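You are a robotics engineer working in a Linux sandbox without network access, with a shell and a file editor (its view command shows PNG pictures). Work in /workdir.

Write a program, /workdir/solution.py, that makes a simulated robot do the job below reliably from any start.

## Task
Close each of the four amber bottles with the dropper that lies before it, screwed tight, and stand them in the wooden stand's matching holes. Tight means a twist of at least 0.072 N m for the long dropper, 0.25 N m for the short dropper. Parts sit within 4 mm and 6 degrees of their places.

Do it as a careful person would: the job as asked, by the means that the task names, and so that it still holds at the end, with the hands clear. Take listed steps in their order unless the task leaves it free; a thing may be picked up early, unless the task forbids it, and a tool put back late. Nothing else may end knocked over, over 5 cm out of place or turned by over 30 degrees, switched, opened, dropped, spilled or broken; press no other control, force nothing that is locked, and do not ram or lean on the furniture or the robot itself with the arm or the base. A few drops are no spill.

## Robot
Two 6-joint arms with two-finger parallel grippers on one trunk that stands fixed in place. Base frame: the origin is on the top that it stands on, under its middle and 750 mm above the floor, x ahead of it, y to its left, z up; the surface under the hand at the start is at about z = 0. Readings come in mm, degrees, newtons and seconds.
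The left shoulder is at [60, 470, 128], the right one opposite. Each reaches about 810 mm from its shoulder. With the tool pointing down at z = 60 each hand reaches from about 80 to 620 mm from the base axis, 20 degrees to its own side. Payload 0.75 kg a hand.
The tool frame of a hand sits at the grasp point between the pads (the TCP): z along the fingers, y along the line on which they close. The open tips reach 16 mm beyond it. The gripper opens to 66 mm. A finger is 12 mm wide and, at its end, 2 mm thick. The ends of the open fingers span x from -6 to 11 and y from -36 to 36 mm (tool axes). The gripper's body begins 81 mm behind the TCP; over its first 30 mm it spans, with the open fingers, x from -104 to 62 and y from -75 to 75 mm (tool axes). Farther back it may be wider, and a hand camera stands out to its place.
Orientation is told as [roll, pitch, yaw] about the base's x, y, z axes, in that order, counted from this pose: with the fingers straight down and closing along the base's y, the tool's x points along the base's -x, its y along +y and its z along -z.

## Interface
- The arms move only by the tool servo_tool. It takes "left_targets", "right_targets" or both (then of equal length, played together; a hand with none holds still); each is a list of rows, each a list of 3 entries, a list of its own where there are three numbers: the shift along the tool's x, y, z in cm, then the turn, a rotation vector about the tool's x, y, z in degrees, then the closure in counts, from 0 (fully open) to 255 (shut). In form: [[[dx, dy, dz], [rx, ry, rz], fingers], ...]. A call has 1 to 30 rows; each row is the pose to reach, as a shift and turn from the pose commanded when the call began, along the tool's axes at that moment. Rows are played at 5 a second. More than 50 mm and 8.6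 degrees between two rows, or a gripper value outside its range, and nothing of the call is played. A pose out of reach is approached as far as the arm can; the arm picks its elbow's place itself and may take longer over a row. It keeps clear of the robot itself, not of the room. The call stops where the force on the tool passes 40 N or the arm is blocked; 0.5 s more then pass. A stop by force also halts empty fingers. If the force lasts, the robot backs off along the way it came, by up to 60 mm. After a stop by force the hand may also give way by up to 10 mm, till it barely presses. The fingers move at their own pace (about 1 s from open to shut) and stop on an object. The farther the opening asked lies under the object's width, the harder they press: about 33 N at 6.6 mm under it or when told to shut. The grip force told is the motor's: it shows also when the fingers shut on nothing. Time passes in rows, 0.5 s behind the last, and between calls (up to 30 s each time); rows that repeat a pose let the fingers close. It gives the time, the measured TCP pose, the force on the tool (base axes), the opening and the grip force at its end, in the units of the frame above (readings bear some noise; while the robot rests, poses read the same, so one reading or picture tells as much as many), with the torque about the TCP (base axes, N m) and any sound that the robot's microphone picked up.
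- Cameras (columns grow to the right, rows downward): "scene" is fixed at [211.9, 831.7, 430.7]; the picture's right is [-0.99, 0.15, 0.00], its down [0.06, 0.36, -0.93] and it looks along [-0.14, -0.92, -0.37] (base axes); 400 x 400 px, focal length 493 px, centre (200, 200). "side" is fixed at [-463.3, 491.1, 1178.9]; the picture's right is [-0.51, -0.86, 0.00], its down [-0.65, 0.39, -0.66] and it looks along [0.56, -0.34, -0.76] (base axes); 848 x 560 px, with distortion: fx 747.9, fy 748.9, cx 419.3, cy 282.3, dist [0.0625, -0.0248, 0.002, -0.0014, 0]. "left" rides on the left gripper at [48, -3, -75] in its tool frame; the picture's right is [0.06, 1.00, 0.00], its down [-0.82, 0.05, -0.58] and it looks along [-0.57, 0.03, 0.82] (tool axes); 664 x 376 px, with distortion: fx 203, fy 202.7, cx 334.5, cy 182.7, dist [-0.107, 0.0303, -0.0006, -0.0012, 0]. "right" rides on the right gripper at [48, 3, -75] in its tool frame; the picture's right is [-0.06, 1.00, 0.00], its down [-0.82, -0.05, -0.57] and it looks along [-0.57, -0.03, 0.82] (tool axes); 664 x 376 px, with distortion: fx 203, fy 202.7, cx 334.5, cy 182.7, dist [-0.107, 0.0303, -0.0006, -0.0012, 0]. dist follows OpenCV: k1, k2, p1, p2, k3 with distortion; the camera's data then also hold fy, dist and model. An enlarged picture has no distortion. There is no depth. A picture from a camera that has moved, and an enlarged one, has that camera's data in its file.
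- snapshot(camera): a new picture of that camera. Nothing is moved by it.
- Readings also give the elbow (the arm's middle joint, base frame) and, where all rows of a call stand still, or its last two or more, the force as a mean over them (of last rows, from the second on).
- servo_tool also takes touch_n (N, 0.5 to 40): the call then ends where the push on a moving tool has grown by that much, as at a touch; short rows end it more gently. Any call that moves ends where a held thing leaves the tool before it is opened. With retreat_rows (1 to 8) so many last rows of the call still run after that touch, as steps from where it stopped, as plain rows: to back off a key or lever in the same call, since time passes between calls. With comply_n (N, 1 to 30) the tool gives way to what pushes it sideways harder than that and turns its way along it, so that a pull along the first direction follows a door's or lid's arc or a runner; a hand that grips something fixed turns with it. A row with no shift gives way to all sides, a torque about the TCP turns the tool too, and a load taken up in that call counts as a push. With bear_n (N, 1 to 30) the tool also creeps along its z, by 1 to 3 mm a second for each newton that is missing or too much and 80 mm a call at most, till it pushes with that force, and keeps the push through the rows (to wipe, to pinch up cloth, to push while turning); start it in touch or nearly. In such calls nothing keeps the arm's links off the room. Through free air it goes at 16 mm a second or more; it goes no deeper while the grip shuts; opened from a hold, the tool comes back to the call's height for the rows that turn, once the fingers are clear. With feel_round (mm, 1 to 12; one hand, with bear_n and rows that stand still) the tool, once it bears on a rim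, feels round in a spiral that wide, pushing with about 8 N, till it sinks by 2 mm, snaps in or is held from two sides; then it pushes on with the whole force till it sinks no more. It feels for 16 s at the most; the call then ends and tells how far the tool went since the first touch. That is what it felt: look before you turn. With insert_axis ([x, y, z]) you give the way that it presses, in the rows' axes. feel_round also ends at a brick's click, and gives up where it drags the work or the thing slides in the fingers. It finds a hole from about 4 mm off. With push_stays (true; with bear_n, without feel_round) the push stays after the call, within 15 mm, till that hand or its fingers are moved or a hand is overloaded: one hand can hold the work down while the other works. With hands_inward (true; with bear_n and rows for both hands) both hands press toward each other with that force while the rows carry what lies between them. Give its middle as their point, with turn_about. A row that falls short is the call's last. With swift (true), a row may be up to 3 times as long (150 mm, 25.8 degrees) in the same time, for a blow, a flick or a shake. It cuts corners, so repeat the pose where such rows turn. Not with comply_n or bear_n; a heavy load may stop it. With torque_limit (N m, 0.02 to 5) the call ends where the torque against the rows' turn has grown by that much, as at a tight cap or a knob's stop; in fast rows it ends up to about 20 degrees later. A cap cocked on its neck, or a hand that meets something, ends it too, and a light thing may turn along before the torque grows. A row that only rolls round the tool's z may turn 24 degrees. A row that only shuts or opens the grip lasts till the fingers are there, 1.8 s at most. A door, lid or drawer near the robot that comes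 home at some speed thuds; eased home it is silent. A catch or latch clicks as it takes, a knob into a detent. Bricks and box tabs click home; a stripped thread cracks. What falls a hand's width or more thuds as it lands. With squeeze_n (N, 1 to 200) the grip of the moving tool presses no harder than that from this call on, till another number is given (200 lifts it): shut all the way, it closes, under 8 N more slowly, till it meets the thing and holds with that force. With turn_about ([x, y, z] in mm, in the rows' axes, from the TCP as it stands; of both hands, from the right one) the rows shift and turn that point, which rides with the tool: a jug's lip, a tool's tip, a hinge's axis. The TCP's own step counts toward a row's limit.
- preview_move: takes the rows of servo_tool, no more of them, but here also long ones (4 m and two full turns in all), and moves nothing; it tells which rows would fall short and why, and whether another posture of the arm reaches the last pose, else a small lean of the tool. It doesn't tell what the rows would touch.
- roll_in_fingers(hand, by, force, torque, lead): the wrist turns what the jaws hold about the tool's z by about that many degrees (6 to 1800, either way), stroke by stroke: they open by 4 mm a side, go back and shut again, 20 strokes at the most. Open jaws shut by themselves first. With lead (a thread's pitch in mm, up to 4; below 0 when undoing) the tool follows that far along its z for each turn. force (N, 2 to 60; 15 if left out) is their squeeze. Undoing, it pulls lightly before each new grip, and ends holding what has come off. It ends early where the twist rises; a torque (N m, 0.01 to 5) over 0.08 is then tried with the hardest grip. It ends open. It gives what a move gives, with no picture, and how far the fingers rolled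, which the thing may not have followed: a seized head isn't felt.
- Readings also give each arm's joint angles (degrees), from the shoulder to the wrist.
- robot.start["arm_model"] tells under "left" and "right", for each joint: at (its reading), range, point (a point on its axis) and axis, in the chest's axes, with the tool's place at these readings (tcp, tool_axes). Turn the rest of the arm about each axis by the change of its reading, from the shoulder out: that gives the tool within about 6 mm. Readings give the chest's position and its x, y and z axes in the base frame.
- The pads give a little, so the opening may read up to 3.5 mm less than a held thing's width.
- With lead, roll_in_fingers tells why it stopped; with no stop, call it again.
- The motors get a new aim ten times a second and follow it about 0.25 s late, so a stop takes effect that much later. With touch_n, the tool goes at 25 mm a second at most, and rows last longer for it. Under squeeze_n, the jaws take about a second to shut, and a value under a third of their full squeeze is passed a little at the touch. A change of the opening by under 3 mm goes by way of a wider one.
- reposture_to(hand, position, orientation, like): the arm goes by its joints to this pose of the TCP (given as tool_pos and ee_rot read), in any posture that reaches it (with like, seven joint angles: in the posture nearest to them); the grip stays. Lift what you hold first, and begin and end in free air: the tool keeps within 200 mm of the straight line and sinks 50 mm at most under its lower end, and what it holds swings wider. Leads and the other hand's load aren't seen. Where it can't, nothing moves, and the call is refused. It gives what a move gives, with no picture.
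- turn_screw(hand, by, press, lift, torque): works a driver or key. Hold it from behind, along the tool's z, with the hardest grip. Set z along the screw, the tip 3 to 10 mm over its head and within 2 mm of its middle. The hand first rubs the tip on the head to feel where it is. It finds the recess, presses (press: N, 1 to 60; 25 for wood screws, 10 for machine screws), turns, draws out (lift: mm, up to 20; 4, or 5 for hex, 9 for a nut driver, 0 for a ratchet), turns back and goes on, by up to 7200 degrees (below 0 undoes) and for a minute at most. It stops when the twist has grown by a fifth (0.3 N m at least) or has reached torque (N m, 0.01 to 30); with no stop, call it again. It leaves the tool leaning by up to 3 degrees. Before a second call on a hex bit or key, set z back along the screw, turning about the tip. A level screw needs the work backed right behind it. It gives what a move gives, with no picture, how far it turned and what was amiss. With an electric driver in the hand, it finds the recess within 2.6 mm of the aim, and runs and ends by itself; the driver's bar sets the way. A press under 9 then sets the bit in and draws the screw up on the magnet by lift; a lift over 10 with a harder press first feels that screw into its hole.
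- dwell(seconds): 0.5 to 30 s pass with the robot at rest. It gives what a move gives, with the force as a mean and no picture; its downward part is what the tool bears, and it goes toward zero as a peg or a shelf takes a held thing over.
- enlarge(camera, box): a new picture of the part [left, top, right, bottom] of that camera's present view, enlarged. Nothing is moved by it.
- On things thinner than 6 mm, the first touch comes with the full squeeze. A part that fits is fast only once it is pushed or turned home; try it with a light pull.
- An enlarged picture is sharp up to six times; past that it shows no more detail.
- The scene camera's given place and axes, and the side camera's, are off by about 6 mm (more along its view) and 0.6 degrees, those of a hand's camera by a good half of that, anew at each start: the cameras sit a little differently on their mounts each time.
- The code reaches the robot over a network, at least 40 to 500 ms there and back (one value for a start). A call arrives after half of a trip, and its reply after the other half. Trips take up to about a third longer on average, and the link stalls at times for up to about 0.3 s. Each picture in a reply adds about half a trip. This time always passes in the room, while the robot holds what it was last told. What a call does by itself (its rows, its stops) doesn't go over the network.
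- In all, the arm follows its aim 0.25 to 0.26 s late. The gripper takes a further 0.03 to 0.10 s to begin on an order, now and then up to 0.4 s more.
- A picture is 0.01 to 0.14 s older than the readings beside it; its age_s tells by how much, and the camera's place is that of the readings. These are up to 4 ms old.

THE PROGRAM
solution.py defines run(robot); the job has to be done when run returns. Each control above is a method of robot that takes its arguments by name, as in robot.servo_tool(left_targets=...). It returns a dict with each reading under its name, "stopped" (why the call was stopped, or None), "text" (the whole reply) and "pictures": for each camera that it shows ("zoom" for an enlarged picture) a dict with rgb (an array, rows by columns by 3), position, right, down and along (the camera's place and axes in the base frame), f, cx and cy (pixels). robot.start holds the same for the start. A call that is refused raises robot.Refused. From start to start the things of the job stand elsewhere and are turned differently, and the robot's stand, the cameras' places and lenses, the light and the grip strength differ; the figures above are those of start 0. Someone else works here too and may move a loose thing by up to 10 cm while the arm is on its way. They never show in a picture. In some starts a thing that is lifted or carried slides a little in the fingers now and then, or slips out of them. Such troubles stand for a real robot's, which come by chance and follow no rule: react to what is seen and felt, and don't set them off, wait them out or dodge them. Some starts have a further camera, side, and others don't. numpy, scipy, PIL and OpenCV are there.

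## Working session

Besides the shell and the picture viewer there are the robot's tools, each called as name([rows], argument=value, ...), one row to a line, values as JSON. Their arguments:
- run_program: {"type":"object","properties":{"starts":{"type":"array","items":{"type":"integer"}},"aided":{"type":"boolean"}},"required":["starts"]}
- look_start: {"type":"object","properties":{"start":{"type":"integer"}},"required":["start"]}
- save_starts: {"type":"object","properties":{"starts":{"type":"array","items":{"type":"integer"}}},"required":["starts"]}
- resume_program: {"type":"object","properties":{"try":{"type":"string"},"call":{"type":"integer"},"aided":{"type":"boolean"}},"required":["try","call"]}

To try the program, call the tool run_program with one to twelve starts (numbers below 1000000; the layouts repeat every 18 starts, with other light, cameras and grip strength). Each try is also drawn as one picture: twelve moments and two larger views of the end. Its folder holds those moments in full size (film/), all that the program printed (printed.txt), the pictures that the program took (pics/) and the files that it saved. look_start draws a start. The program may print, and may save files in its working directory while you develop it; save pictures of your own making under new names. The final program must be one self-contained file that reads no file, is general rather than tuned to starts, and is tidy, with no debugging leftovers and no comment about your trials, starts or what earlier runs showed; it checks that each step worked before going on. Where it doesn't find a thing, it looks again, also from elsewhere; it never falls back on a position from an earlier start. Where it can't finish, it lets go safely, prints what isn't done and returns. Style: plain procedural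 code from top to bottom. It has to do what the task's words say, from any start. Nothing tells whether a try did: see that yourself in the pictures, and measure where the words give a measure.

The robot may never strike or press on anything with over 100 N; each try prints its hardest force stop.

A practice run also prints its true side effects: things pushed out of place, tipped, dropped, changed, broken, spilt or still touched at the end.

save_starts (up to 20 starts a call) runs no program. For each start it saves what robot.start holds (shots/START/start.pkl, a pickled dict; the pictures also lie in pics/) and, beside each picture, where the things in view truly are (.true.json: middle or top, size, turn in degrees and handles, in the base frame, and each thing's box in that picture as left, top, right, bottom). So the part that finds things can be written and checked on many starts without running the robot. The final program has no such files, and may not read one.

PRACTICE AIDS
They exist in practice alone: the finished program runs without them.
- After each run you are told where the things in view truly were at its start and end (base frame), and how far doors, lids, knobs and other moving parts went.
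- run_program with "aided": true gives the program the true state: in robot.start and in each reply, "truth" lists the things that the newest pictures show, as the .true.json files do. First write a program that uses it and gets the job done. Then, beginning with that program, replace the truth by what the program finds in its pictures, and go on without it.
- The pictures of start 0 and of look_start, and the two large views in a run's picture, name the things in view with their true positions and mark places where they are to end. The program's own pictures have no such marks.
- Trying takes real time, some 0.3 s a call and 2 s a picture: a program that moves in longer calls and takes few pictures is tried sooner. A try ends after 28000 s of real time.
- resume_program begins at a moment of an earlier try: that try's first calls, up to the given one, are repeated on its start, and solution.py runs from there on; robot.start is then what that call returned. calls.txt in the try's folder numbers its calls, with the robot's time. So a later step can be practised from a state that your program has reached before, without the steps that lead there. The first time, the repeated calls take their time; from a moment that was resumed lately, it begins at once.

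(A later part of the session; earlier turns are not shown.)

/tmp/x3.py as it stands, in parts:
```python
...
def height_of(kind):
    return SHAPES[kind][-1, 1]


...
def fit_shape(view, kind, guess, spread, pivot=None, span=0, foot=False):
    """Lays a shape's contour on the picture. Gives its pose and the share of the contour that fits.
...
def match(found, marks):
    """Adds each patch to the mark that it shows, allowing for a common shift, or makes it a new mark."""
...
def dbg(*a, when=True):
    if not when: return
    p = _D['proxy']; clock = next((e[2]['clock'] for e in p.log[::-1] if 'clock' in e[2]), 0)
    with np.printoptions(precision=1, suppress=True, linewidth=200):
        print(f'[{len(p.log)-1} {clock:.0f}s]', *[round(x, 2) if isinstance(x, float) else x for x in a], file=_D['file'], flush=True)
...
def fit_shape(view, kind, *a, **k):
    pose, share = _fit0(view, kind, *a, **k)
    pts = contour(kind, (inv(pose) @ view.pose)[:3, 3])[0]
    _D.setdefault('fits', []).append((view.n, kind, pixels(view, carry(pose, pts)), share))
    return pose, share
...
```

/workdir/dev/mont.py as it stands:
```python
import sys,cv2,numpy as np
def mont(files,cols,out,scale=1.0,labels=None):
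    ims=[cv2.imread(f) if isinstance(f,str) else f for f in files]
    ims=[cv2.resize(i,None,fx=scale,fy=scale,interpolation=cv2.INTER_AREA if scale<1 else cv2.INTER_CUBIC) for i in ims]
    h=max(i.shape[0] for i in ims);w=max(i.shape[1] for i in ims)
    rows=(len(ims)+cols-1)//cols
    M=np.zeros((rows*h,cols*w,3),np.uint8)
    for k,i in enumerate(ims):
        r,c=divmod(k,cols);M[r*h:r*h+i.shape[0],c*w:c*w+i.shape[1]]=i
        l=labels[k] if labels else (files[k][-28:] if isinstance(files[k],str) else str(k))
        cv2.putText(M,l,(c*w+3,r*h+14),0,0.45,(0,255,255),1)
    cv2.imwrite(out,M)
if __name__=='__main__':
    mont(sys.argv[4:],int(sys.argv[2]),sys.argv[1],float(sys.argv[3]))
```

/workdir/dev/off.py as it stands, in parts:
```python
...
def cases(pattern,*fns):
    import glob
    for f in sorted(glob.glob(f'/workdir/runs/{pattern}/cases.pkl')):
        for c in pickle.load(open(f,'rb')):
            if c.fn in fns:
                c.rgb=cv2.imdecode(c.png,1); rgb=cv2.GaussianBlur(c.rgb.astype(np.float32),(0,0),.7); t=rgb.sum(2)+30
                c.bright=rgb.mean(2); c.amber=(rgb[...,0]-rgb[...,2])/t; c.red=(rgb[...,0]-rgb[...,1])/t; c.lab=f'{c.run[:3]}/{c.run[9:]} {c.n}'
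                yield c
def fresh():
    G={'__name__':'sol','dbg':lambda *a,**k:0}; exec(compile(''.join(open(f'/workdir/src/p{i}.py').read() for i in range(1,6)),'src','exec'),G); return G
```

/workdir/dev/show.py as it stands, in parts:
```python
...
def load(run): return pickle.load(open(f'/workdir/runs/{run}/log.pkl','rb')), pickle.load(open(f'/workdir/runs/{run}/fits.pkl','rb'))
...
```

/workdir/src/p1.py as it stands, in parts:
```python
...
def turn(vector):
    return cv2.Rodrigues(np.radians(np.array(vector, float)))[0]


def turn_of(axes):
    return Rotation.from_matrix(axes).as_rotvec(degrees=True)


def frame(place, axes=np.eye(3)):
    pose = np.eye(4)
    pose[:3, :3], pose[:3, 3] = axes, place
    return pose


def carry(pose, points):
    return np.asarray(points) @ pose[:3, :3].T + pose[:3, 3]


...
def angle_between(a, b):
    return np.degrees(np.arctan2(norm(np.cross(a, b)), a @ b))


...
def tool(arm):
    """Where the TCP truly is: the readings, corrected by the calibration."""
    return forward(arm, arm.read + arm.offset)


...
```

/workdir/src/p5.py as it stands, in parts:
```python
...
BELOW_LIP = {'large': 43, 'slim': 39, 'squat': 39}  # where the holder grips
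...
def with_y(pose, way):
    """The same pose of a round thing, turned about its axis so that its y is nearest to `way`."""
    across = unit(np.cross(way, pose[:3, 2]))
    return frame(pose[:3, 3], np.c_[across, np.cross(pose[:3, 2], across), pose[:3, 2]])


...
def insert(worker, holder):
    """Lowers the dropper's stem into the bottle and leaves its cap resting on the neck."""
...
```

```bash
cd /workdir && awk '/===== 2/,/TROUBLE/' runs/014_start69/dbg.txt | cut -c1-190; python3 - <<'E'
import pickle,numpy as np
log=pickle.load(open('runs/014_start69/log.pkl','rb'))
for n in range(470,545):
    name,kw,r=log[n]
    if name!='servo_tool': continue
    T=[t for t in r.get('truth') or [] if 'size' in t and 'bottle' in t['name'] and 'dropper' in t['name'] and t['centre'][2]>100]
    if T: print(n,[k[0] for k in kw if 'targ' in k],r['clock'],r['right_tool_pos'],r['right_gripper_width'],r['right_grasp_force'],np.subtract(T[0]['centre'],r['right_tool_pos']).round(0),T[0]['tilt'])
E
python3 dev/show.py 014_start69 476-504,014_start72:446-451 3 0.6
```

```text
[445 697s] ===== 2 squat
[448 703s] pick left squat 0 0 18.0
[451 706s] sight squat 0.67 [ 0.5 -0.7  0.2] <squat err [-4.5 -0.6  0.7] tilt 0.2/0>
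[457 714s] at grasp [-1.7 -0.2 -0.9] <squat err [-4.5 -0.6  0.7] tilt 0.2/0>
[458 716s] gripped left 15.6
[464 730s] side 0.5 [-1.8 17.6  8.5] <squat err [-3.  16.5  8.2] tilt 2.6/1>
[466 732s] side 0.54 [-0.2 17.7  9.7] <squat err [-1.7 17.5  9.5] tilt 2.5/1>
[469 737s] gripped right 21.8
[475 748s] pick left cap 0 30 13.5
[478 751s] sight cap 0.83 [ 2.  -0.4  1.1] <short err [-3.6  1.4  1.2] tilt 89.2/90 az -16.1/-17.0>
[484 759s] at grasp [0.8 2.3 0. ] <short err [-3.6  1.4  1.2] tilt 89.2/90 az -16.1/-17.0>
[485 760s] gripped left 20.2
[488 764s] slide right squat -1.5 21.8 <squat err [ 0.3 18.4 11.1] tilt 0.1/3>
[488 764s] held right 0.63 [-6.5 -1.2 -0.4] [-1.  -0.3 -0. ] <squat err [ 0.3 18.4 11.1] tilt 0.1/3> <squat err [ 1.2 11.8 10.7] tilt 1.2/3>
[488 764s] travel left [7.7 7.3 2.9] [-57.2  14.  105.2  30.2  41.2 -60.5] [-59.3  14.1  69.2   0.   96.7 -39.3]
[492 774s] slide left cap 0.5 20.2 <short err [-4.  -0.6 -3.1] tilt 0.3/2>
[498 783s]  stem right 0.34 0.2 [0.4 0.6] [-0.   1.1  7.6]
[498 783s] TROUBLE the stem and the neck are not seen clearly
470 ['l'] 738.6 [246.7, 66.0, 168.9] 21.8 33.5 [  3. -17.  -1.] 1
471 ['l'] 740.0 [246.7, 66.2, 169.1] 21.8 32.8 [  3. -16.  -1.] 1
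472 ['r'] 743.6 [248.4, -311.5, 220.1] 21.8 33.2 [  2. -16.  -1.] 4
473 ['r'] 744.8 [253.6, -311.1, 220.6] 21.8 33.2 [  2. -17.  -1.] 3
474 ['l'] 748.3 [254.0, -311.1, 220.9] 21.8 32.7 [  2. -17.   0.] 3
476 ['l'] 749.4 [254.1, -311.1, 221.0] 21.8 33.1 [  2. -17.   0.] 3
477 ['l'] 750.6 [254.2, -311.4, 221.2] 21.8 33.0 [  2. -17.  -0.] 3
479 ['l'] 752.4 [254.3, -311.4, 221.2] 21.8 33.0 [  2. -17.  -0.] 3
480 ['l'] 753.6 [254.4, -311.4, 221.3] 21.8 33.3 [  2. -17.  -0.] 3
481 ['l'] 755.2 [254.5, -311.4, 221.3] 21.8 33.2 [  2. -17.  -0.] 3
482 ['l'] 756.4 [254.5, -311.4, 221.4] 21.8 32.9 [  2. -17.  -0.] 3
483 ['l'] 757.7 [254.6, -311.4, 221.4] 21.8 32.5 [  2. -17.  -0.] 3
484 ['l'] 758.9 [254.6, -311.4, 221.5] 21.8 33.1 [  2. -17.  -0.] 3
485 ['l'] 760.3 [254.7, -311.4, 221.5] 21.8 33.2 [  2. -17.  -0.] 3
486 ['l'] 762.4 [254.7, -311.4, 221.5] 21.8 32.4 [  2. -17.  -0.] 3
487 ['r'] 763.6 [251.8, -310.6, 220.1] 21.8 32.7 [  2. -16.  -0.] 3
489 ['l'] 766.4 [251.4, -310.5, 220.0] 21.4 33.2 [  2. -16.   0.] 2
490 ['l'] 771.5 [250.7, -310.8, 220.1] 21.4 33.5 [  2. -16.  -0.] 2
491 ['l'] 773.9 [250.5, -310.8, 220.0] 21.4 33.4 [  2. -16.   0.] 2
493 ['r'] 777.7 [253.6, 48.1, 156.2] 20.8 32.6 [  3. -19.  -0.] 2
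494 ['l'] 779.5 [253.8, 48.4, 156.4] 20.8 33.4 [  3. -19.  -0.] 2
495 ['l'] 780.7 [253.9, 48.5, 156.5] 20.8 33.2 [  3. -20.  -0.] 2
496 ['l'] 781.9 [254.0, 48.8, 156.7] 20.8 32.7 [  3. -20.  -1.] 2
497 ['l'] 783.2 [254.1, 48.9, 156.8] 20.8 33.0 [  3. -19.  -1.] 2
499 ['l'] 785.2 [254.2, 49.1, 156.9] 20.8 32.6 [  3. -19.  -1.] 2
500 ['l'] 787.4 [254.3, 49.3, 156.9] 20.8 32.7 [  3. -19.  -1.] 2
501 ['r'] 789.0 [254.2, 49.3, 157.0] 20.8 33.2 [  4. -19.  -1.] 2
502 ['r'] 792.6 [248.6, -310.8, 219.6] 20.8 33.4 [  2. -19.  -1.] 4
504 ['l'] 794.5 [248.7, -310.9, 219.9] 20.8 33.0 [  2. -19.  -1.] 4
506 ['r'] 798.3 [255.5, 46.4, 153.9] 20.8 33.0 [  4. -19.  -1.] 2
507 ['l'] 800.2 [255.7, 46.7, 154.1] 20.8 33.1 [  3. -20.  -1.] 2
508 ['l'] 801.4 [255.8, 46.8, 154.2] 20.8 32.9 [  3. -20.  -1.] 2
510 ['l'] 803.4 [256.1, 47.1, 154.2] 20.8 33.0 [  3. -19.  -1.] 2
511 ['l'] 805.6 [256.1, 47.3, 154.3] 20.8 32.8 [  3. -19.  -0.] 2
512 ['r'] 807.5 [256.2, 47.5, 154.3] 20.8 32.8 [  3. -20.  -0.] 2
513 ['r'] 811.1 [248.2, -310.4, 224.5] 20.8 32.9 [  2. -19.  -0.] 4
515 ['l'] 813.0 [248.4, -310.5, 224.7] 20.8 33.0 [  3. -20.  -1.] 4
517 ['r'] 816.9 [252.0, 46.7, 156.8] 20.1 33.0 [  3. -23.  -1.] 3
518 ['l'] 818.7 [252.1, 47.0, 156.9] 20.1 33.1 [  4. -22.  -1.] 3
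519 ['l'] 819.9 [252.2, 47.2, 157.0] 20.1 33.4 [  4. -22.  -1.] 3
521 ['l'] 822.0 [252.4, 47.7, 157.0] 20.1 33.3 [  4. -23.  -1.] 3
522 ['l'] 824.3 [252.5, 48.0, 157.1] 20.1 32.8 [  4. -23.  -1.] 3
523 ['r'] 825.9 [252.5, 48.1, 157.1] 20.1 33.1 [  4. -23.  -1.] 3
524 ['r'] 829.5 [250.7, -312.0, 220.0] 18.9 32.8 [  2. -27.  -1.] 5
526 ['l'] 831.4 [250.9, -312.0, 220.3] 18.9 33.0 [  2. -27.  -1.] 5
528 ['r'] 835.3 [251.4, 47.9, 157.7] 18.9 33.0 [  4. -27.  -2.] 3
529 ['l'] 837.0 [251.8, 48.5, 157.3] 18.9 33.0 [  3. -26.  -1.] 3
530 ['l'] 838.2 [251.8, 48.7, 157.4] 18.9 32.7 [  3. -27.  -1.] 3
531 ['l'] 839.4 [251.9, 48.9, 157.5] 18.9 33.2 [  3. -27.  -2.] 4
532 ['l'] 840.6 [251.9, 49.0, 157.6] 18.9 33.0 [  3. -27.  -2.] 4
534 ['l'] 842.5 [252.1, 49.3, 157.7] 18.9 32.8 [  3. -27.  -2.] 4
535 ['l'] 844.8 [252.2, 49.5, 157.8] 18.9 33.3 [  4. -26.  -2.] 4
536 ['r'] 846.4 [252.2, 49.7, 157.8] 18.9 33.3 [  4. -27.  -2.] 4
537 ['r'] 850.0 [253.0, -311.5, 220.6] 18.3 33.2 [  3. -30.  -2.] 4
539 ['l'] 851.9 [253.2, -311.6, 220.9] 18.3 32.8 [  3. -29.  -2.] 4
541 ['r'] 855.7 [252.2, 46.6, 156.3] 18.3 33.0 [  4. -30.  -1.] 2
542 ['l'] 857.5 [252.2, 47.0, 156.4] 18.3 32.8 [  4. -30.  -1.] 2
543 ['l'] 858.8 [252.3, 47.1, 156.6] 18.3 33.1 [  4. -30.  -2.] 2
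```

View /workdir/pics/m1.png

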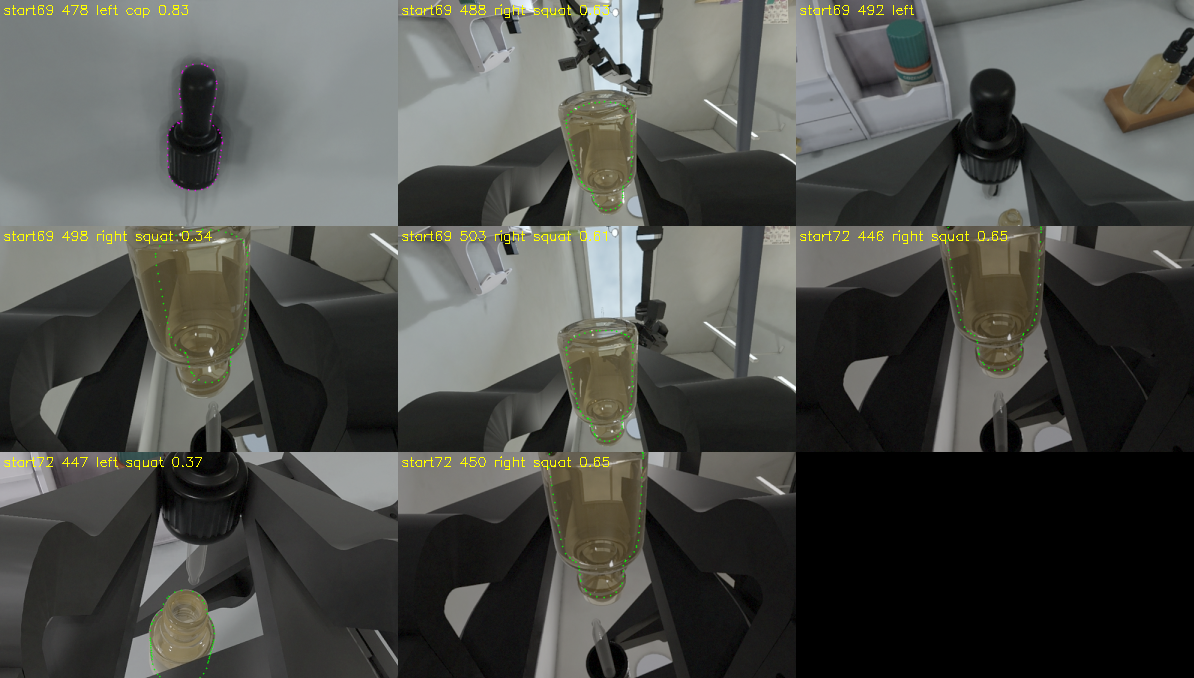

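```bash
cd /workdir && python3 - <<'E'
import glob,re,numpy as np
np.set_printoptions(precision=1,suppress=True)
bad=[];A=[]
for f in sorted(glob.glob('/workdir/runs/01[24]*/dbg.txt')):
    for l in open(f):
        m=re.match(r'\[(\d+) .*\] side (\S+) \[(.*?)\] <(\w+)\s+err \[(.*?)\]',l)
        if m:
            d=np.array(m[3].split(),float); A.append(np.r_[d,float(m[2])])
            if abs(d[1])>6 or float(m[2])<.6: print(f[14:-8],m[1],m[4],m[2],d,m[5]); bad.append(f'{f[14:-8]}:{m[1]}')
A=np.array(A); print(len(A),np.median(A,0),A.std(0))
open('/tmp/bad','w').write(','.join(bad[:18]))
E
python3 dev/show.py 014_start69 $(cat /tmp/bad) 3 0.6
```

```text
012_start24 85 large 0.75 [-0.3 -7.5 -2.9] -4.9 -7.4 -0.9
012_start35 88 large 0.77 [-4.7 12.3  3.2] -3.7 -0.8  1.7
014_start59 90 large 0.62 [-1.5  6.6  1.3] 1.6 6.8 0.3
014_start59 246 slim 0.71 [-2.9  7.4  2.4] 1.2 7.1 1.5
014_start69 275 slim 0.76 [-0.   7.   0.8] -2.5  7.4  1.3
014_start69 277 slim 0.74 [-0.2  7.6  1.5] -2.7  8.   2.2
014_start69 464 squat 0.5 [-1.8 17.6  8.5] -3.  16.5  8.2
014_start69 466 squat 0.54 [-0.2 17.7  9.7] -1.7 17.5  9.5
014_start72 415 squat 0.46 [-4.  12.   8.3] -3.9 10.5  8. 
014_start72 417 squat 0.51 [-3.4 10.4  8.3] -3.4  8.8  8. 
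190 [-1.1  1.9  2.1  0.8] [1.6 3.3 2.4 0.1]
```

View /workdir/pics/m1.png

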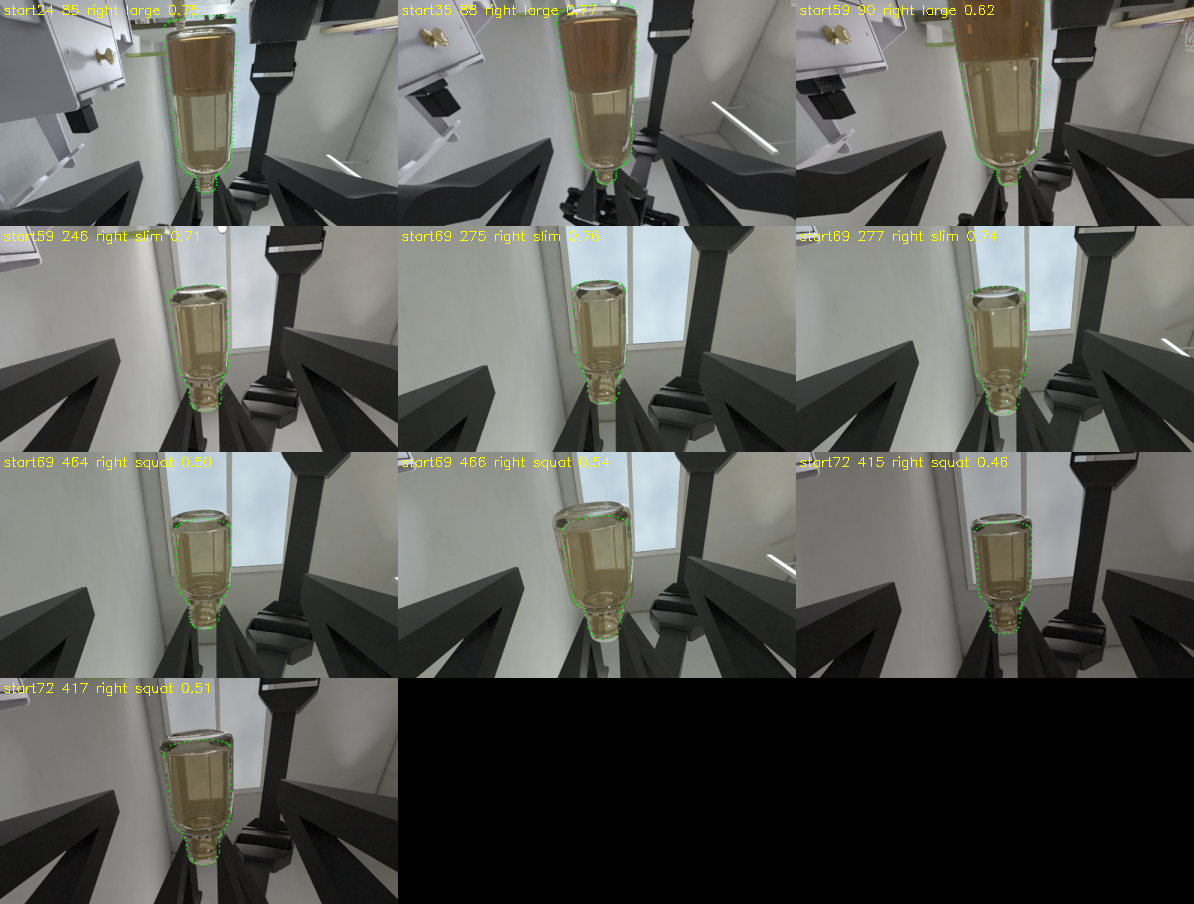

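```bash
cd /workdir && sleep 200; cat /tmp/moves.log; cat > dev/v3.py <<'E'
import sys,time; sys.path.insert(0,'dev')
from off import *
G=fresh(); globals().update({k:G[k] for k in 'frame Z inv carry fit_shape height_of turn_of norm with_y angle_between'.split()})
cs=list(cases('01[24]*','hand_over')); print(len(cs))
def true_mid(c):
    T=[t for t in c.truth if 'size' in t and 'dropper bottle' in t['name'] and t['centre'][2]>100]; return np.array(T[0]['centre']),T[0]['tilt']
V={'old':(([5,5,5,2,2],[1.5,3,1.5,.5,.5]),None),'fixed':(([.05,5,5,2,.02],[.05,3,1.5,.5,.02]),6),'fixed+tilt':(([.05,5,5,2,.3],[.05,3,1.5,.5,.2]),6)}
out={k:[] for k in ['kin',*V]}; labs=[]
for a,b in zip(cs[::2],cs[1::2]):
    assert a.run==b.run and b.n==a.n+2
    h=height_of(a.kind); mid,tilt=true_mid(b); labs.append((a.lab,a.kind,a.arm.name,tilt))
    def rec(p,sh): e=carry(p,h/2*Z)-mid; return np.r_[e*[1,1 if a.arm.name=='right' else -1,1],angle_between(p[:3,2],Z),sh*100]
    out['kin'].append(rec(a.mate.held,1))
    for k,(sp,piv) in V.items():
        p=a.mate.held
        for c,s,span in ((a,sp[0],12),(b,sp[1],0)): p,sh=fit_shape(c,c.kind,with_y(p,c.arm.tool[:3,1]),s,pivot=None if piv is None else h-piv,span=span)
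        out[k].append(rec(p,sh))
for k,v in out.items():
    v=np.array(v); print(k,'med',np.median(v,0),'sd',v.std(0),'max',np.abs(v).max(0),'minshare',v[:,4].min())
for i,l in enumerate(labs):
    if any(abs(out[k][i][1])>5.5 or abs(out[k][i][2])>5 for k in out) or l[3]>2: print(l,*[out[k][i] for k in out])
E
python3 dev/v3.py
```

```text
014_start101 101
014_start30 100
014_start36 96
014_start56 98
014_start62 98
014_start59 94
142
kin med [  0.1  -1.2  -0.2   0.6 100. ] sd [2.7 1.9 1.6 0.3 0. ] max [  7.6   6.2   6.5   1.5 100. ] minshare 100.0
old med [-0.9  1.3  2.3  1.9 79.1] sd [3.1 2.9 1.5 1.2 8.8] max [ 8.2  7.   6.3  8.3 93.6] minshare 60.371517027863774
fixed med [-0.9 -1.2  1.4  0.8 75.6] sd [3.1 1.9 1.8 0.4 9.4] max [ 8.2  6.3  6.1  2.4 91.1] minshare 55.660377358490564
fixed+tilt med [-0.9 -1.3  1.4  0.8 76.4] sd [3.1 1.9 1.8 0.5 9.2] max [ 8.2  6.1  6.1  2.8 91.7] minshare 56.92307692307692
('012/30 87', 'large', 'right', 0) [  2.2   0.9   3.5   1.  100. ] [ 0.1  5.7  2.8  0.8 77. ] [ 0.2  0.9  2.5  1.  59. ] [ 0.2  0.8  2.5  1.  58.6]
('012/35 86', 'large', 'right', 10) [ -1.8  -6.2  -1.1   1.2 100. ] [-3.7 -0.8  1.7  8.3 76.7] [-3.4 -6.3 -0.1  2.4 55.7] [-3.4 -5.7  0.1  2.8 57.9]
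('012/40 245', 'slim', 'right', 0) [  6.3   2.7   0.8   0.1 100. ] [ 7.2  6.4  4.3  2.6 66.8] [ 7.1  2.7  3.   0.9 64.3] [ 7.1  2.7  3.   0.9 65.3]
('014/101 247', 'slim', 'right', 0) [  1.8  -0.3   0.2   0.3 100. ] [-0.8  6.   2.5  2.4 79.2] [-0.7 -0.3  0.2  0.2 82.9] [-0.7 -0.4  0.2  0.1 82.9]
('014/30 85', 'large', 'right', 0) [  2.2   1.1   6.5   0.7 100. ] [-0.3  5.9  2.4  0.6 73.3] [-0.2  1.1  1.7  0.6 55.8] [-0.2  1.2  0.9  0.7 67.2]
('014/56 276', 'slim', 'right', 1) [  0.1   0.4   0.4   1.1 100. ] [-1.4  6.7  3.9  2.2 71.9] [-1.5  0.3  1.5  1.2 74.4] [-1.5  0.2  1.5  1.  73.6]
('014/56 463', 'squat', 'right', 1) [ -0.2  -0.9  -1.    0.5 100. ] [-1.3  5.6  3.9  3.7 79.1] [-1.4 -0.9  1.4  1.  72.9] [-1.4 -1.   1.4  1.  74.6]
('014/59 88', 'large', 'right', 1) [  3.7  -1.   -0.9   1.3 100. ] [ 1.6  6.8  0.3  0.6 61.8] [ 1.6 -1.  -3.6  1.5 61.1] [ 1.6 -1.  -3.6  1.5 61.1]
('014/59 244', 'slim', 'right', 1) [  3.9  -1.8  -0.8   0.8 100. ] [ 1.2  7.   1.5  2.6 70.9] [ 1.2 -1.9 -1.2  0.9 61.5] [ 1.2 -2.  -1.2  0.8 61.5]
('014/59 609', 'squat', 'left', 1) [  4.1  -5.5   0.1   0.5 100. ] [ 5.3  1.  -0.4  3.2 87.8] [ 5.4 -5.5 -2.8  1.9 75.4] [ 5.4 -5.5 -2.8  1.9 74.2]
('014/62 457', 'squat', 'left', 0) [ -2.4  -6.    1.7   0.6 100. ] [-3.1 -4.8  5.2  2.1 89.2] [-3.1 -6.   4.6  0.9 89.7] [-3.1 -6.1  4.5  1.  90. ]
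('014/62 605', 'squat', 'left', 0) [ -3.5  -4.1  -0.5   0.4 100. ] [-3.4 -4.   6.3  1.6 91.5] [-3.4 -4.1  6.1  0.4 90.5] [-3.4 -4.2  6.1  0.3 91. ]
```

```bash
cd /workdir && awk '/===== 0/,/gripped right/' runs/012_start35/dbg.txt | cut -c1-170; cat > dev/tilts.py <<'E'
# tilts.py RUN: sudden changes of a lifted thing relative to the hand that holds it
import pickle,glob,sys,numpy as np
from scipy.spatial.transform import Rotation as R
for f in sorted(glob.glob(f'/workdir/runs/{sys.argv[1]}*/log.pkl')):
    log=pickle.load(open(f,'rb')); last={}
    for n,(name,kw,r) in enumerate(log):
        if 'left_tool_pos' not in r: continue
        for a in ('left','right'):
            if r[a+'_grasp_force']<10 or r[a+'_gripper_width']<5: last.pop(a,None); continue
            P=np.array(r[a+'_tool_pos']); M=R.from_euler('xyz',r[a+'_ee_rot'],degrees=True).as_matrix()
            T=[t for t in r.get('truth') or [] if 'size' in t and 'dropper' in t['name']]
            if not T: continue
            if a not in last:
                t=min(T,key=lambda t:np.linalg.norm(t['centre']-P)-(40 if 'bottle' in t['name'] else 0))
                if np.linalg.norm(t['centre']-P)>70: continue
            else:
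                T=[t for t in T if t['name']==last[a][0]]
                if not T: continue
                t=min(T,key=lambda t:np.linalg.norm(t['centre']-P))
            d=(t['centre']-P)@M
            if a in last and np.linalg.norm(d)<120:
                j=d-last[a][1]; turned=np.degrees(np.linalg.norm(R.from_matrix(M@last[a][3].T).as_rotvec())); tip=np.degrees(np.arccos(np.clip(M[2]@last[a][3][2],-1,1)))
                if np.linalg.norm(j)>4.5+turned*.1 or abs(t['tilt']-last[a][2])>tip+4: print(f[14:-8],n,a,t['name'],j.round(0),last[a][2],t['tilt'],'z',P[2],'w',r[a+'_gripper_width'],f'turned {turned:.0f}')
            last[a]=(t['name'],d,t['tilt'],M)
E
python3 dev/tilts.py 01[24] | head -40
```

```text
[70 156s] ===== 0 large
[71 161s] pick left large 0 10 16.5
[75 167s] sight large 0.74 [ 1.   0.1 -0.1] <large err [-0.2  0.2 -0.2] tilt 0.6/0>
[79 174s] at grasp [-0.6  0.3  0.4] <large err [-0.2  0.2 -0.2] tilt 0.6/0>
[80 176s] gripped left 16.5
[86 193s] side 0.74 [-4.5  5.3 -0.6] <large err [-2.6 -9.1 -2.4] tilt 8.8/10>
[88 196s] side 0.77 [-4.7 12.3  3.2] <large err [-3.7 -0.8  1.7] tilt 8.3/10>
[90 200s] gripped right 39.2
012_start21 589 left squat dropper bottle [ 2. -4. -1.] 0 3 z 215.8 w 24.6 turned 3
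012_start21 608 left squat dropper bottle [-2.  5.  1.] 2 1 z 155.7 w 24.5 turned 2
012_start24 264 right slim dropper bottle [ 3.  4. -0.] 3 1 z 152.2 w 20.0 turned 3
012_start27 622 left squat dropper bottle [-4.  3.  1.] 0 2 z 223.4 w 25.1 turned 3
012_start27 640 left squat dropper bottle [ 4. -3. -2.] 1 1 z 156.5 w 25.1 turned 1
012_start29 92 right large dropper bottle [-1.  5. -0.] 1 1 z 212.4 w 39.0 turned 2
012_start29 422 right squat dropper bottle [ 1. -5.  0.] 2 1 z 147.9 w 24.4 turned 1
012_start29 593 right squat dropper bottle [-0.  5. -0.] 1 3 z 214.9 w 25.0 turned 3
012_start29 612 right squat dropper bottle [ 1. -5. -1.] 2 1 z 146.2 w 24.9 turned 2
012_start30 96 right large dropper bottle [ 2.  5. -0.] 1 1 z 213.6 w 38.4 turned 3
012_start30 112 right large dropper bottle [-2. -5.  1.] 1 2 z 145.5 w 38.4 turned 3
012_start30 202 right large dropper bottle [ 4. -4. -1.] 1 2 z 187.3 w 20.1 turned 12
012_start30 341 right squat dropper bottle [3. 6. 1.] 0 3 z 213.1 w 24.6 turned 3
012_start30 356 right squat dropper bottle [-2. -7.  0.] 2 1 z 146.0 w 24.6 turned 2
012_start30 467 right squat dropper bottle [ 6. -4. -2.] 0 2 z 228.1 w 20.3 turned 12
012_start32 98 right large dropper bottle [6. 4. 2.] 1 3 z 210.6 w 38.8 turned 1
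012_start32 107 left long dropper [-1.  5.  1.] 85 86 z 103.8 w 20.2 turned 2
012_start32 110 left long dropper [ 3. -7.  2.] 86 84 z 254.8 w 20.2 turned 15
012_start32 111 left long dropper [-5. 22.  9.] 84 40 z 278.4 w 20.2 turned 134
012_start32 112 left long dropper [-14.   1.  -2.] 40 1 z 313.8 w 20.2 turned 47
012_start32 113 right large dropper bottle [-8. -4. -2.] 1 2 z 145.4 w 38.3 turned 3
012_start32 147 left large dropper bottle [-7. 17.  3.] 1 1 z 202.1 w 20.9 turned 120
012_start32 157 left large dropper bottle [-2. 19.  2.] 1 1 z 208.1 w 20.5 turned 136
012_start32 207 right large dropper bottle [6. 5. 4.] 0 1 z 192.0 w 19.9 turned 15
012_start32 243 left slim dropper bottle [ 1.  8. -4.] 1 1 z 199.0 w 16.0 turned 39
012_start32 252 right slim dropper bottle [7. 5. 3.] 1 2 z 212.2 w 20.9 turned 2
012_start32 266 left short dropper [-2. 23. 14.] 90 39 z 242.6 w 20.0 turned 132
012_start32 267 left short dropper [-15.   4.  -2.] 39 1 z 262.2 w 20.0 turned 48
012_start32 268 right slim dropper bottle [-7. -5. -2.] 1 1 z 148.5 w 20.8 turned 2
012_start32 362 right slim dropper bottle [7. 5. 5.] 0 2 z 231.4 w 20.2 turned 14
012_start32 405 right squat dropper bottle [7. 4. 2.] 1 5 z 213.1 w 24.1 turned 3
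012_start32 418 left short dropper [ 2.  7. -3.] 90 70 z 258.1 w 20.2 turned 21
012_start32 419 left short dropper [-3. 20. 11.] 70 35 z 245.6 w 20.2 turned 133
012_start32 420 left short dropper [-13.   3.  -0.] 35 2 z 263.2 w 20.2 turned 48
012_start32 421 right squat dropper bottle [-7. -5. -2.] 4 2 z 147.0 w 24.1 turned 1
012_start32 524 left short dropper [-4. -6. -1.] 2 2 z 295.3 w 20.1 turned 3
012_start32 526 right squat dropper bottle [7. 5. 2.] 1 4 z 213.4 w 24.1 turned 2
012_start32 529 right squat dropper bottle [-7. -5. -2.] 4 1 z 148.3 w 24.1 turned 2
012_start32 675 right squat dropper bottle [8. 4. 6.] 0 2 z 227.9 w 20.3 turned 12
012_start32 719 left squat dropper bottle [-6. 10. -1.] 1 4 z 233.9 w 25.4 turned 6
```

```bash
cd /workdir && python3 - <<'E'
import pickle,numpy as np
log=pickle.load(open('runs/012_start35/log.pkl','rb'))
for n in range(78,92):
    name,kw,r=log[n]
    T=[t for t in r.get('truth') or [] if 'large dropper' in t['name']]
    if name=='servo_tool': print(n,r['left_tool_pos'],r['left_ee_rot'],r['left_gripper_width'],[(t['centre'],t['tilt']) for t in T], r['stopped'])
E
sed -i 's/if np.linalg.norm(j)>4.5+turned\*.1 or abs(t\[.tilt.\]-last\[a\]\[2\])>tip+4:/if (np.linalg.norm(j)>5 and turned<30 and tip<4 and np.linalg.norm((P-last[a][4])[:2])<30) or (abs(t["tilt"]-last[a][2])>tip+4):/; s/last\[a\]=(t\[.name.\],d,t\[.tilt.\],M)/last[a]=(t["name"],d,t["tilt"],M,P)/' dev/tilts.py; python3 dev/tilts.py 01[24] | head -30; grep -h "pick .* [123]0 " runs/01[24]*/dbg.txt | awk '{print $5,$7}' | sort | uniq -c
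```

```text
78 [421.3, 424.4, 117.2] [-3.0, -10.3, -4.0] 38.0 [([421.0, 425.0, 56.0], 0)] None
79 [421.8, 424.7, 115.5] [-3.1, -10.7, -3.4] 38.0 [([421.0, 425.0, 56.0], 0)] None
80 [421.7, 424.8, 115.3] [-3.1, -10.6, -3.1] 16.5 [([421.0, 425.0, 56.0], 0)] None
81 [420.9, 422.9, 197.7] [-3.1, -10.0, -4.6] 16.5 [([420.0, 425.0, 138.0], 1)] None
82 [421.4, 422.8, 199.7] [-3.1, -10.3, -4.6] 16.5 [([420.0, 425.0, 140.0], 1)] None
83 [421.5, 422.8, 200.0] [-3.1, -10.3, -4.6] 16.5 [([421.0, 425.0, 141.0], 1)] None
84 [246.5, 52.8, 198.3] [-2.4, -10.5, -63.4] 16.5 [([248.0, 61.0, 139.0], 10)] None
85 [246.7, 52.5, 198.6] [-2.4, -10.5, -63.4] 16.5 [([248.0, 61.0, 140.0], 10)] None
87 [246.9, 52.3, 198.8] [-2.4, -10.5, -63.4] 16.5 [([249.0, 60.0, 140.0], 10)] None
89 [246.9, 51.7, 198.9] [-2.4, -10.5, -63.4] 16.5 [([249.0, 60.0, 140.0], 10)] None
90 [247.3, 51.9, 198.9] [-2.4, -10.5, -63.4] 16.5 [([249.0, 60.0, 140.0], 10)] None
91 [247.4, 51.9, 199.0] [-2.4, -10.5, -63.4] 38.3 [([249.0, 60.0, 139.0], 10)] None
012_start32 524 left short dropper [-4. -6. -1.] 2 2 z 295.3 w 20.1 turned 3
012_start35 84 left large dropper bottle [-6.  2.  1.] 1 10 z 198.3 w 16.5 turned 59
012_start36 213 right large dropper bottle [ -1.  -0. -25.] 0 1 z 195.5 w 10.1 turned 1
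012_start36 219 right large dropper bottle [-4.  4.  2.] 2 3 z 165.6 w 10.5 turned 2
012_start36 220 right large dropper bottle [ 3. -5.  9.] 3 1 z 155.4 w 10.6 turned 2
014_start69 569 right squat dropper bottle [ 1. -0. -4.] 2 29 z 138.2 w 17.7 turned 2
014_start69 570 left squat dropper bottle [-1.  4. -4.] 29 15 z 170.2 w 16.6 turned 0
      5 cap 10
     15 cap 20
      5 cap 30
      1 large 10
      2 slim 0
      3 slim 20
      6 slim 30
      1 squat 0
      1 squat 10
      2 squat 20
     10 squat 30
```

```bash
cd /workdir && cat /tmp/moves.log | wc -l; cat > dev/v4.py <<'E'
import sys,time; sys.path.insert(0,'dev')
from off import *
G=fresh(); globals().update({k:G[k] for k in 'frame Z Y turn inv carry fit_shape height_of turn_of norm with_y angle_between BELOW_LIP'.split()})
cs=[c for c in cases('01[24]*','sight_held') if abs((inv(c.arm.tool)@c.guess)[0,2])>.8 and c.run!='014_start69' and c.run!='012_start35']; print(len(cs))
for spread in ([1.5,.5,2,1,2],[.5,.5,2,.3,5]):
  R=[]
  for c in cs:
    piv=height_of(c.kind)-BELOW_LIP[c.kind]
    hold=inv(c.arm.tool)@c.guess
    ideal=c.arm.tool@frame([0,0,0],turn(-90*Y))@frame(-piv*Z)
    row=[]
    for a in (0,-10,10):
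        g=ideal@frame(piv*Z,turn(a*Y))@frame(-piv*Z)
        p,sh=fit_shape(c,c.kind,g,spread,pivot=piv); row+=[turn_of((inv(ideal)@p)[:3,:3])[1],sh*100]
    R.append(row+[turn_of((inv(ideal)@c.guess)[:3,:3])[1],c.kind=='large'])
  R=np.array(R)
  for k in (0,1): S=R[R[:,-1]==k]; print(spread,k,len(S),'med',np.median(S,0),'sd',S.std(0),'min',S.min(0),'max',S.max(0))
E
python3 dev/v4.py
```

```text
11
85
[1.5, 0.5, 2, 1, 2] 0 64 med [ 0.2 90.1 -1.4 87.1  1.7 89.  -0.1  0. ] sd [1.1 8.9 1.4 9.3 1.2 8.7 0.2 0. ] min [-2.2 56.7 -5.  53.7 -0.2 59.2 -0.5  0. ] max [  2.6 100.    0.4 100.    6.3 100.    0.4   0. ]
[1.5, 0.5, 2, 1, 2] 1 21 med [ 1.4 61.8  0.2 61.4  2.6 62.8 -0.   1. ] sd [0.9 5.8 1.  5.9 1.  5.9 0.2 0. ] min [-0.1 52.1 -1.1 49.2  0.7 51.5 -0.4  1. ] max [ 3.8 73.6  2.1 68.2  5.  71.   0.4  1. ]
[0.5, 0.5, 2, 0.3, 5] 0 64 med [ 0.2 88.5 -0.1 88.4  0.2 88.6 -0.1  0. ] sd [ 1.8 10.   1.7  9.7  1.7  9.6  0.2  0. ] min [-4.  51.8 -4.1 51.2 -4.  54.7 -0.5  0. ] max [  2.6 100.    2.3 100.    3.2 100.    0.4   0. ]
[0.5, 0.5, 2, 0.3, 5] 1 21 med [ 1.6 62.4  1.4 61.7  1.8 61.8 -0.   1. ] sd [1.  5.4 1.  5.3 1.  5.9 0.2 0. ] min [-0.1 52.1 -0.3 51.8 -0.  53.  -0.4  1. ] max [ 4.4 72.9  4.3 71.1  4.6 72.8  0.4  1. ]
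```

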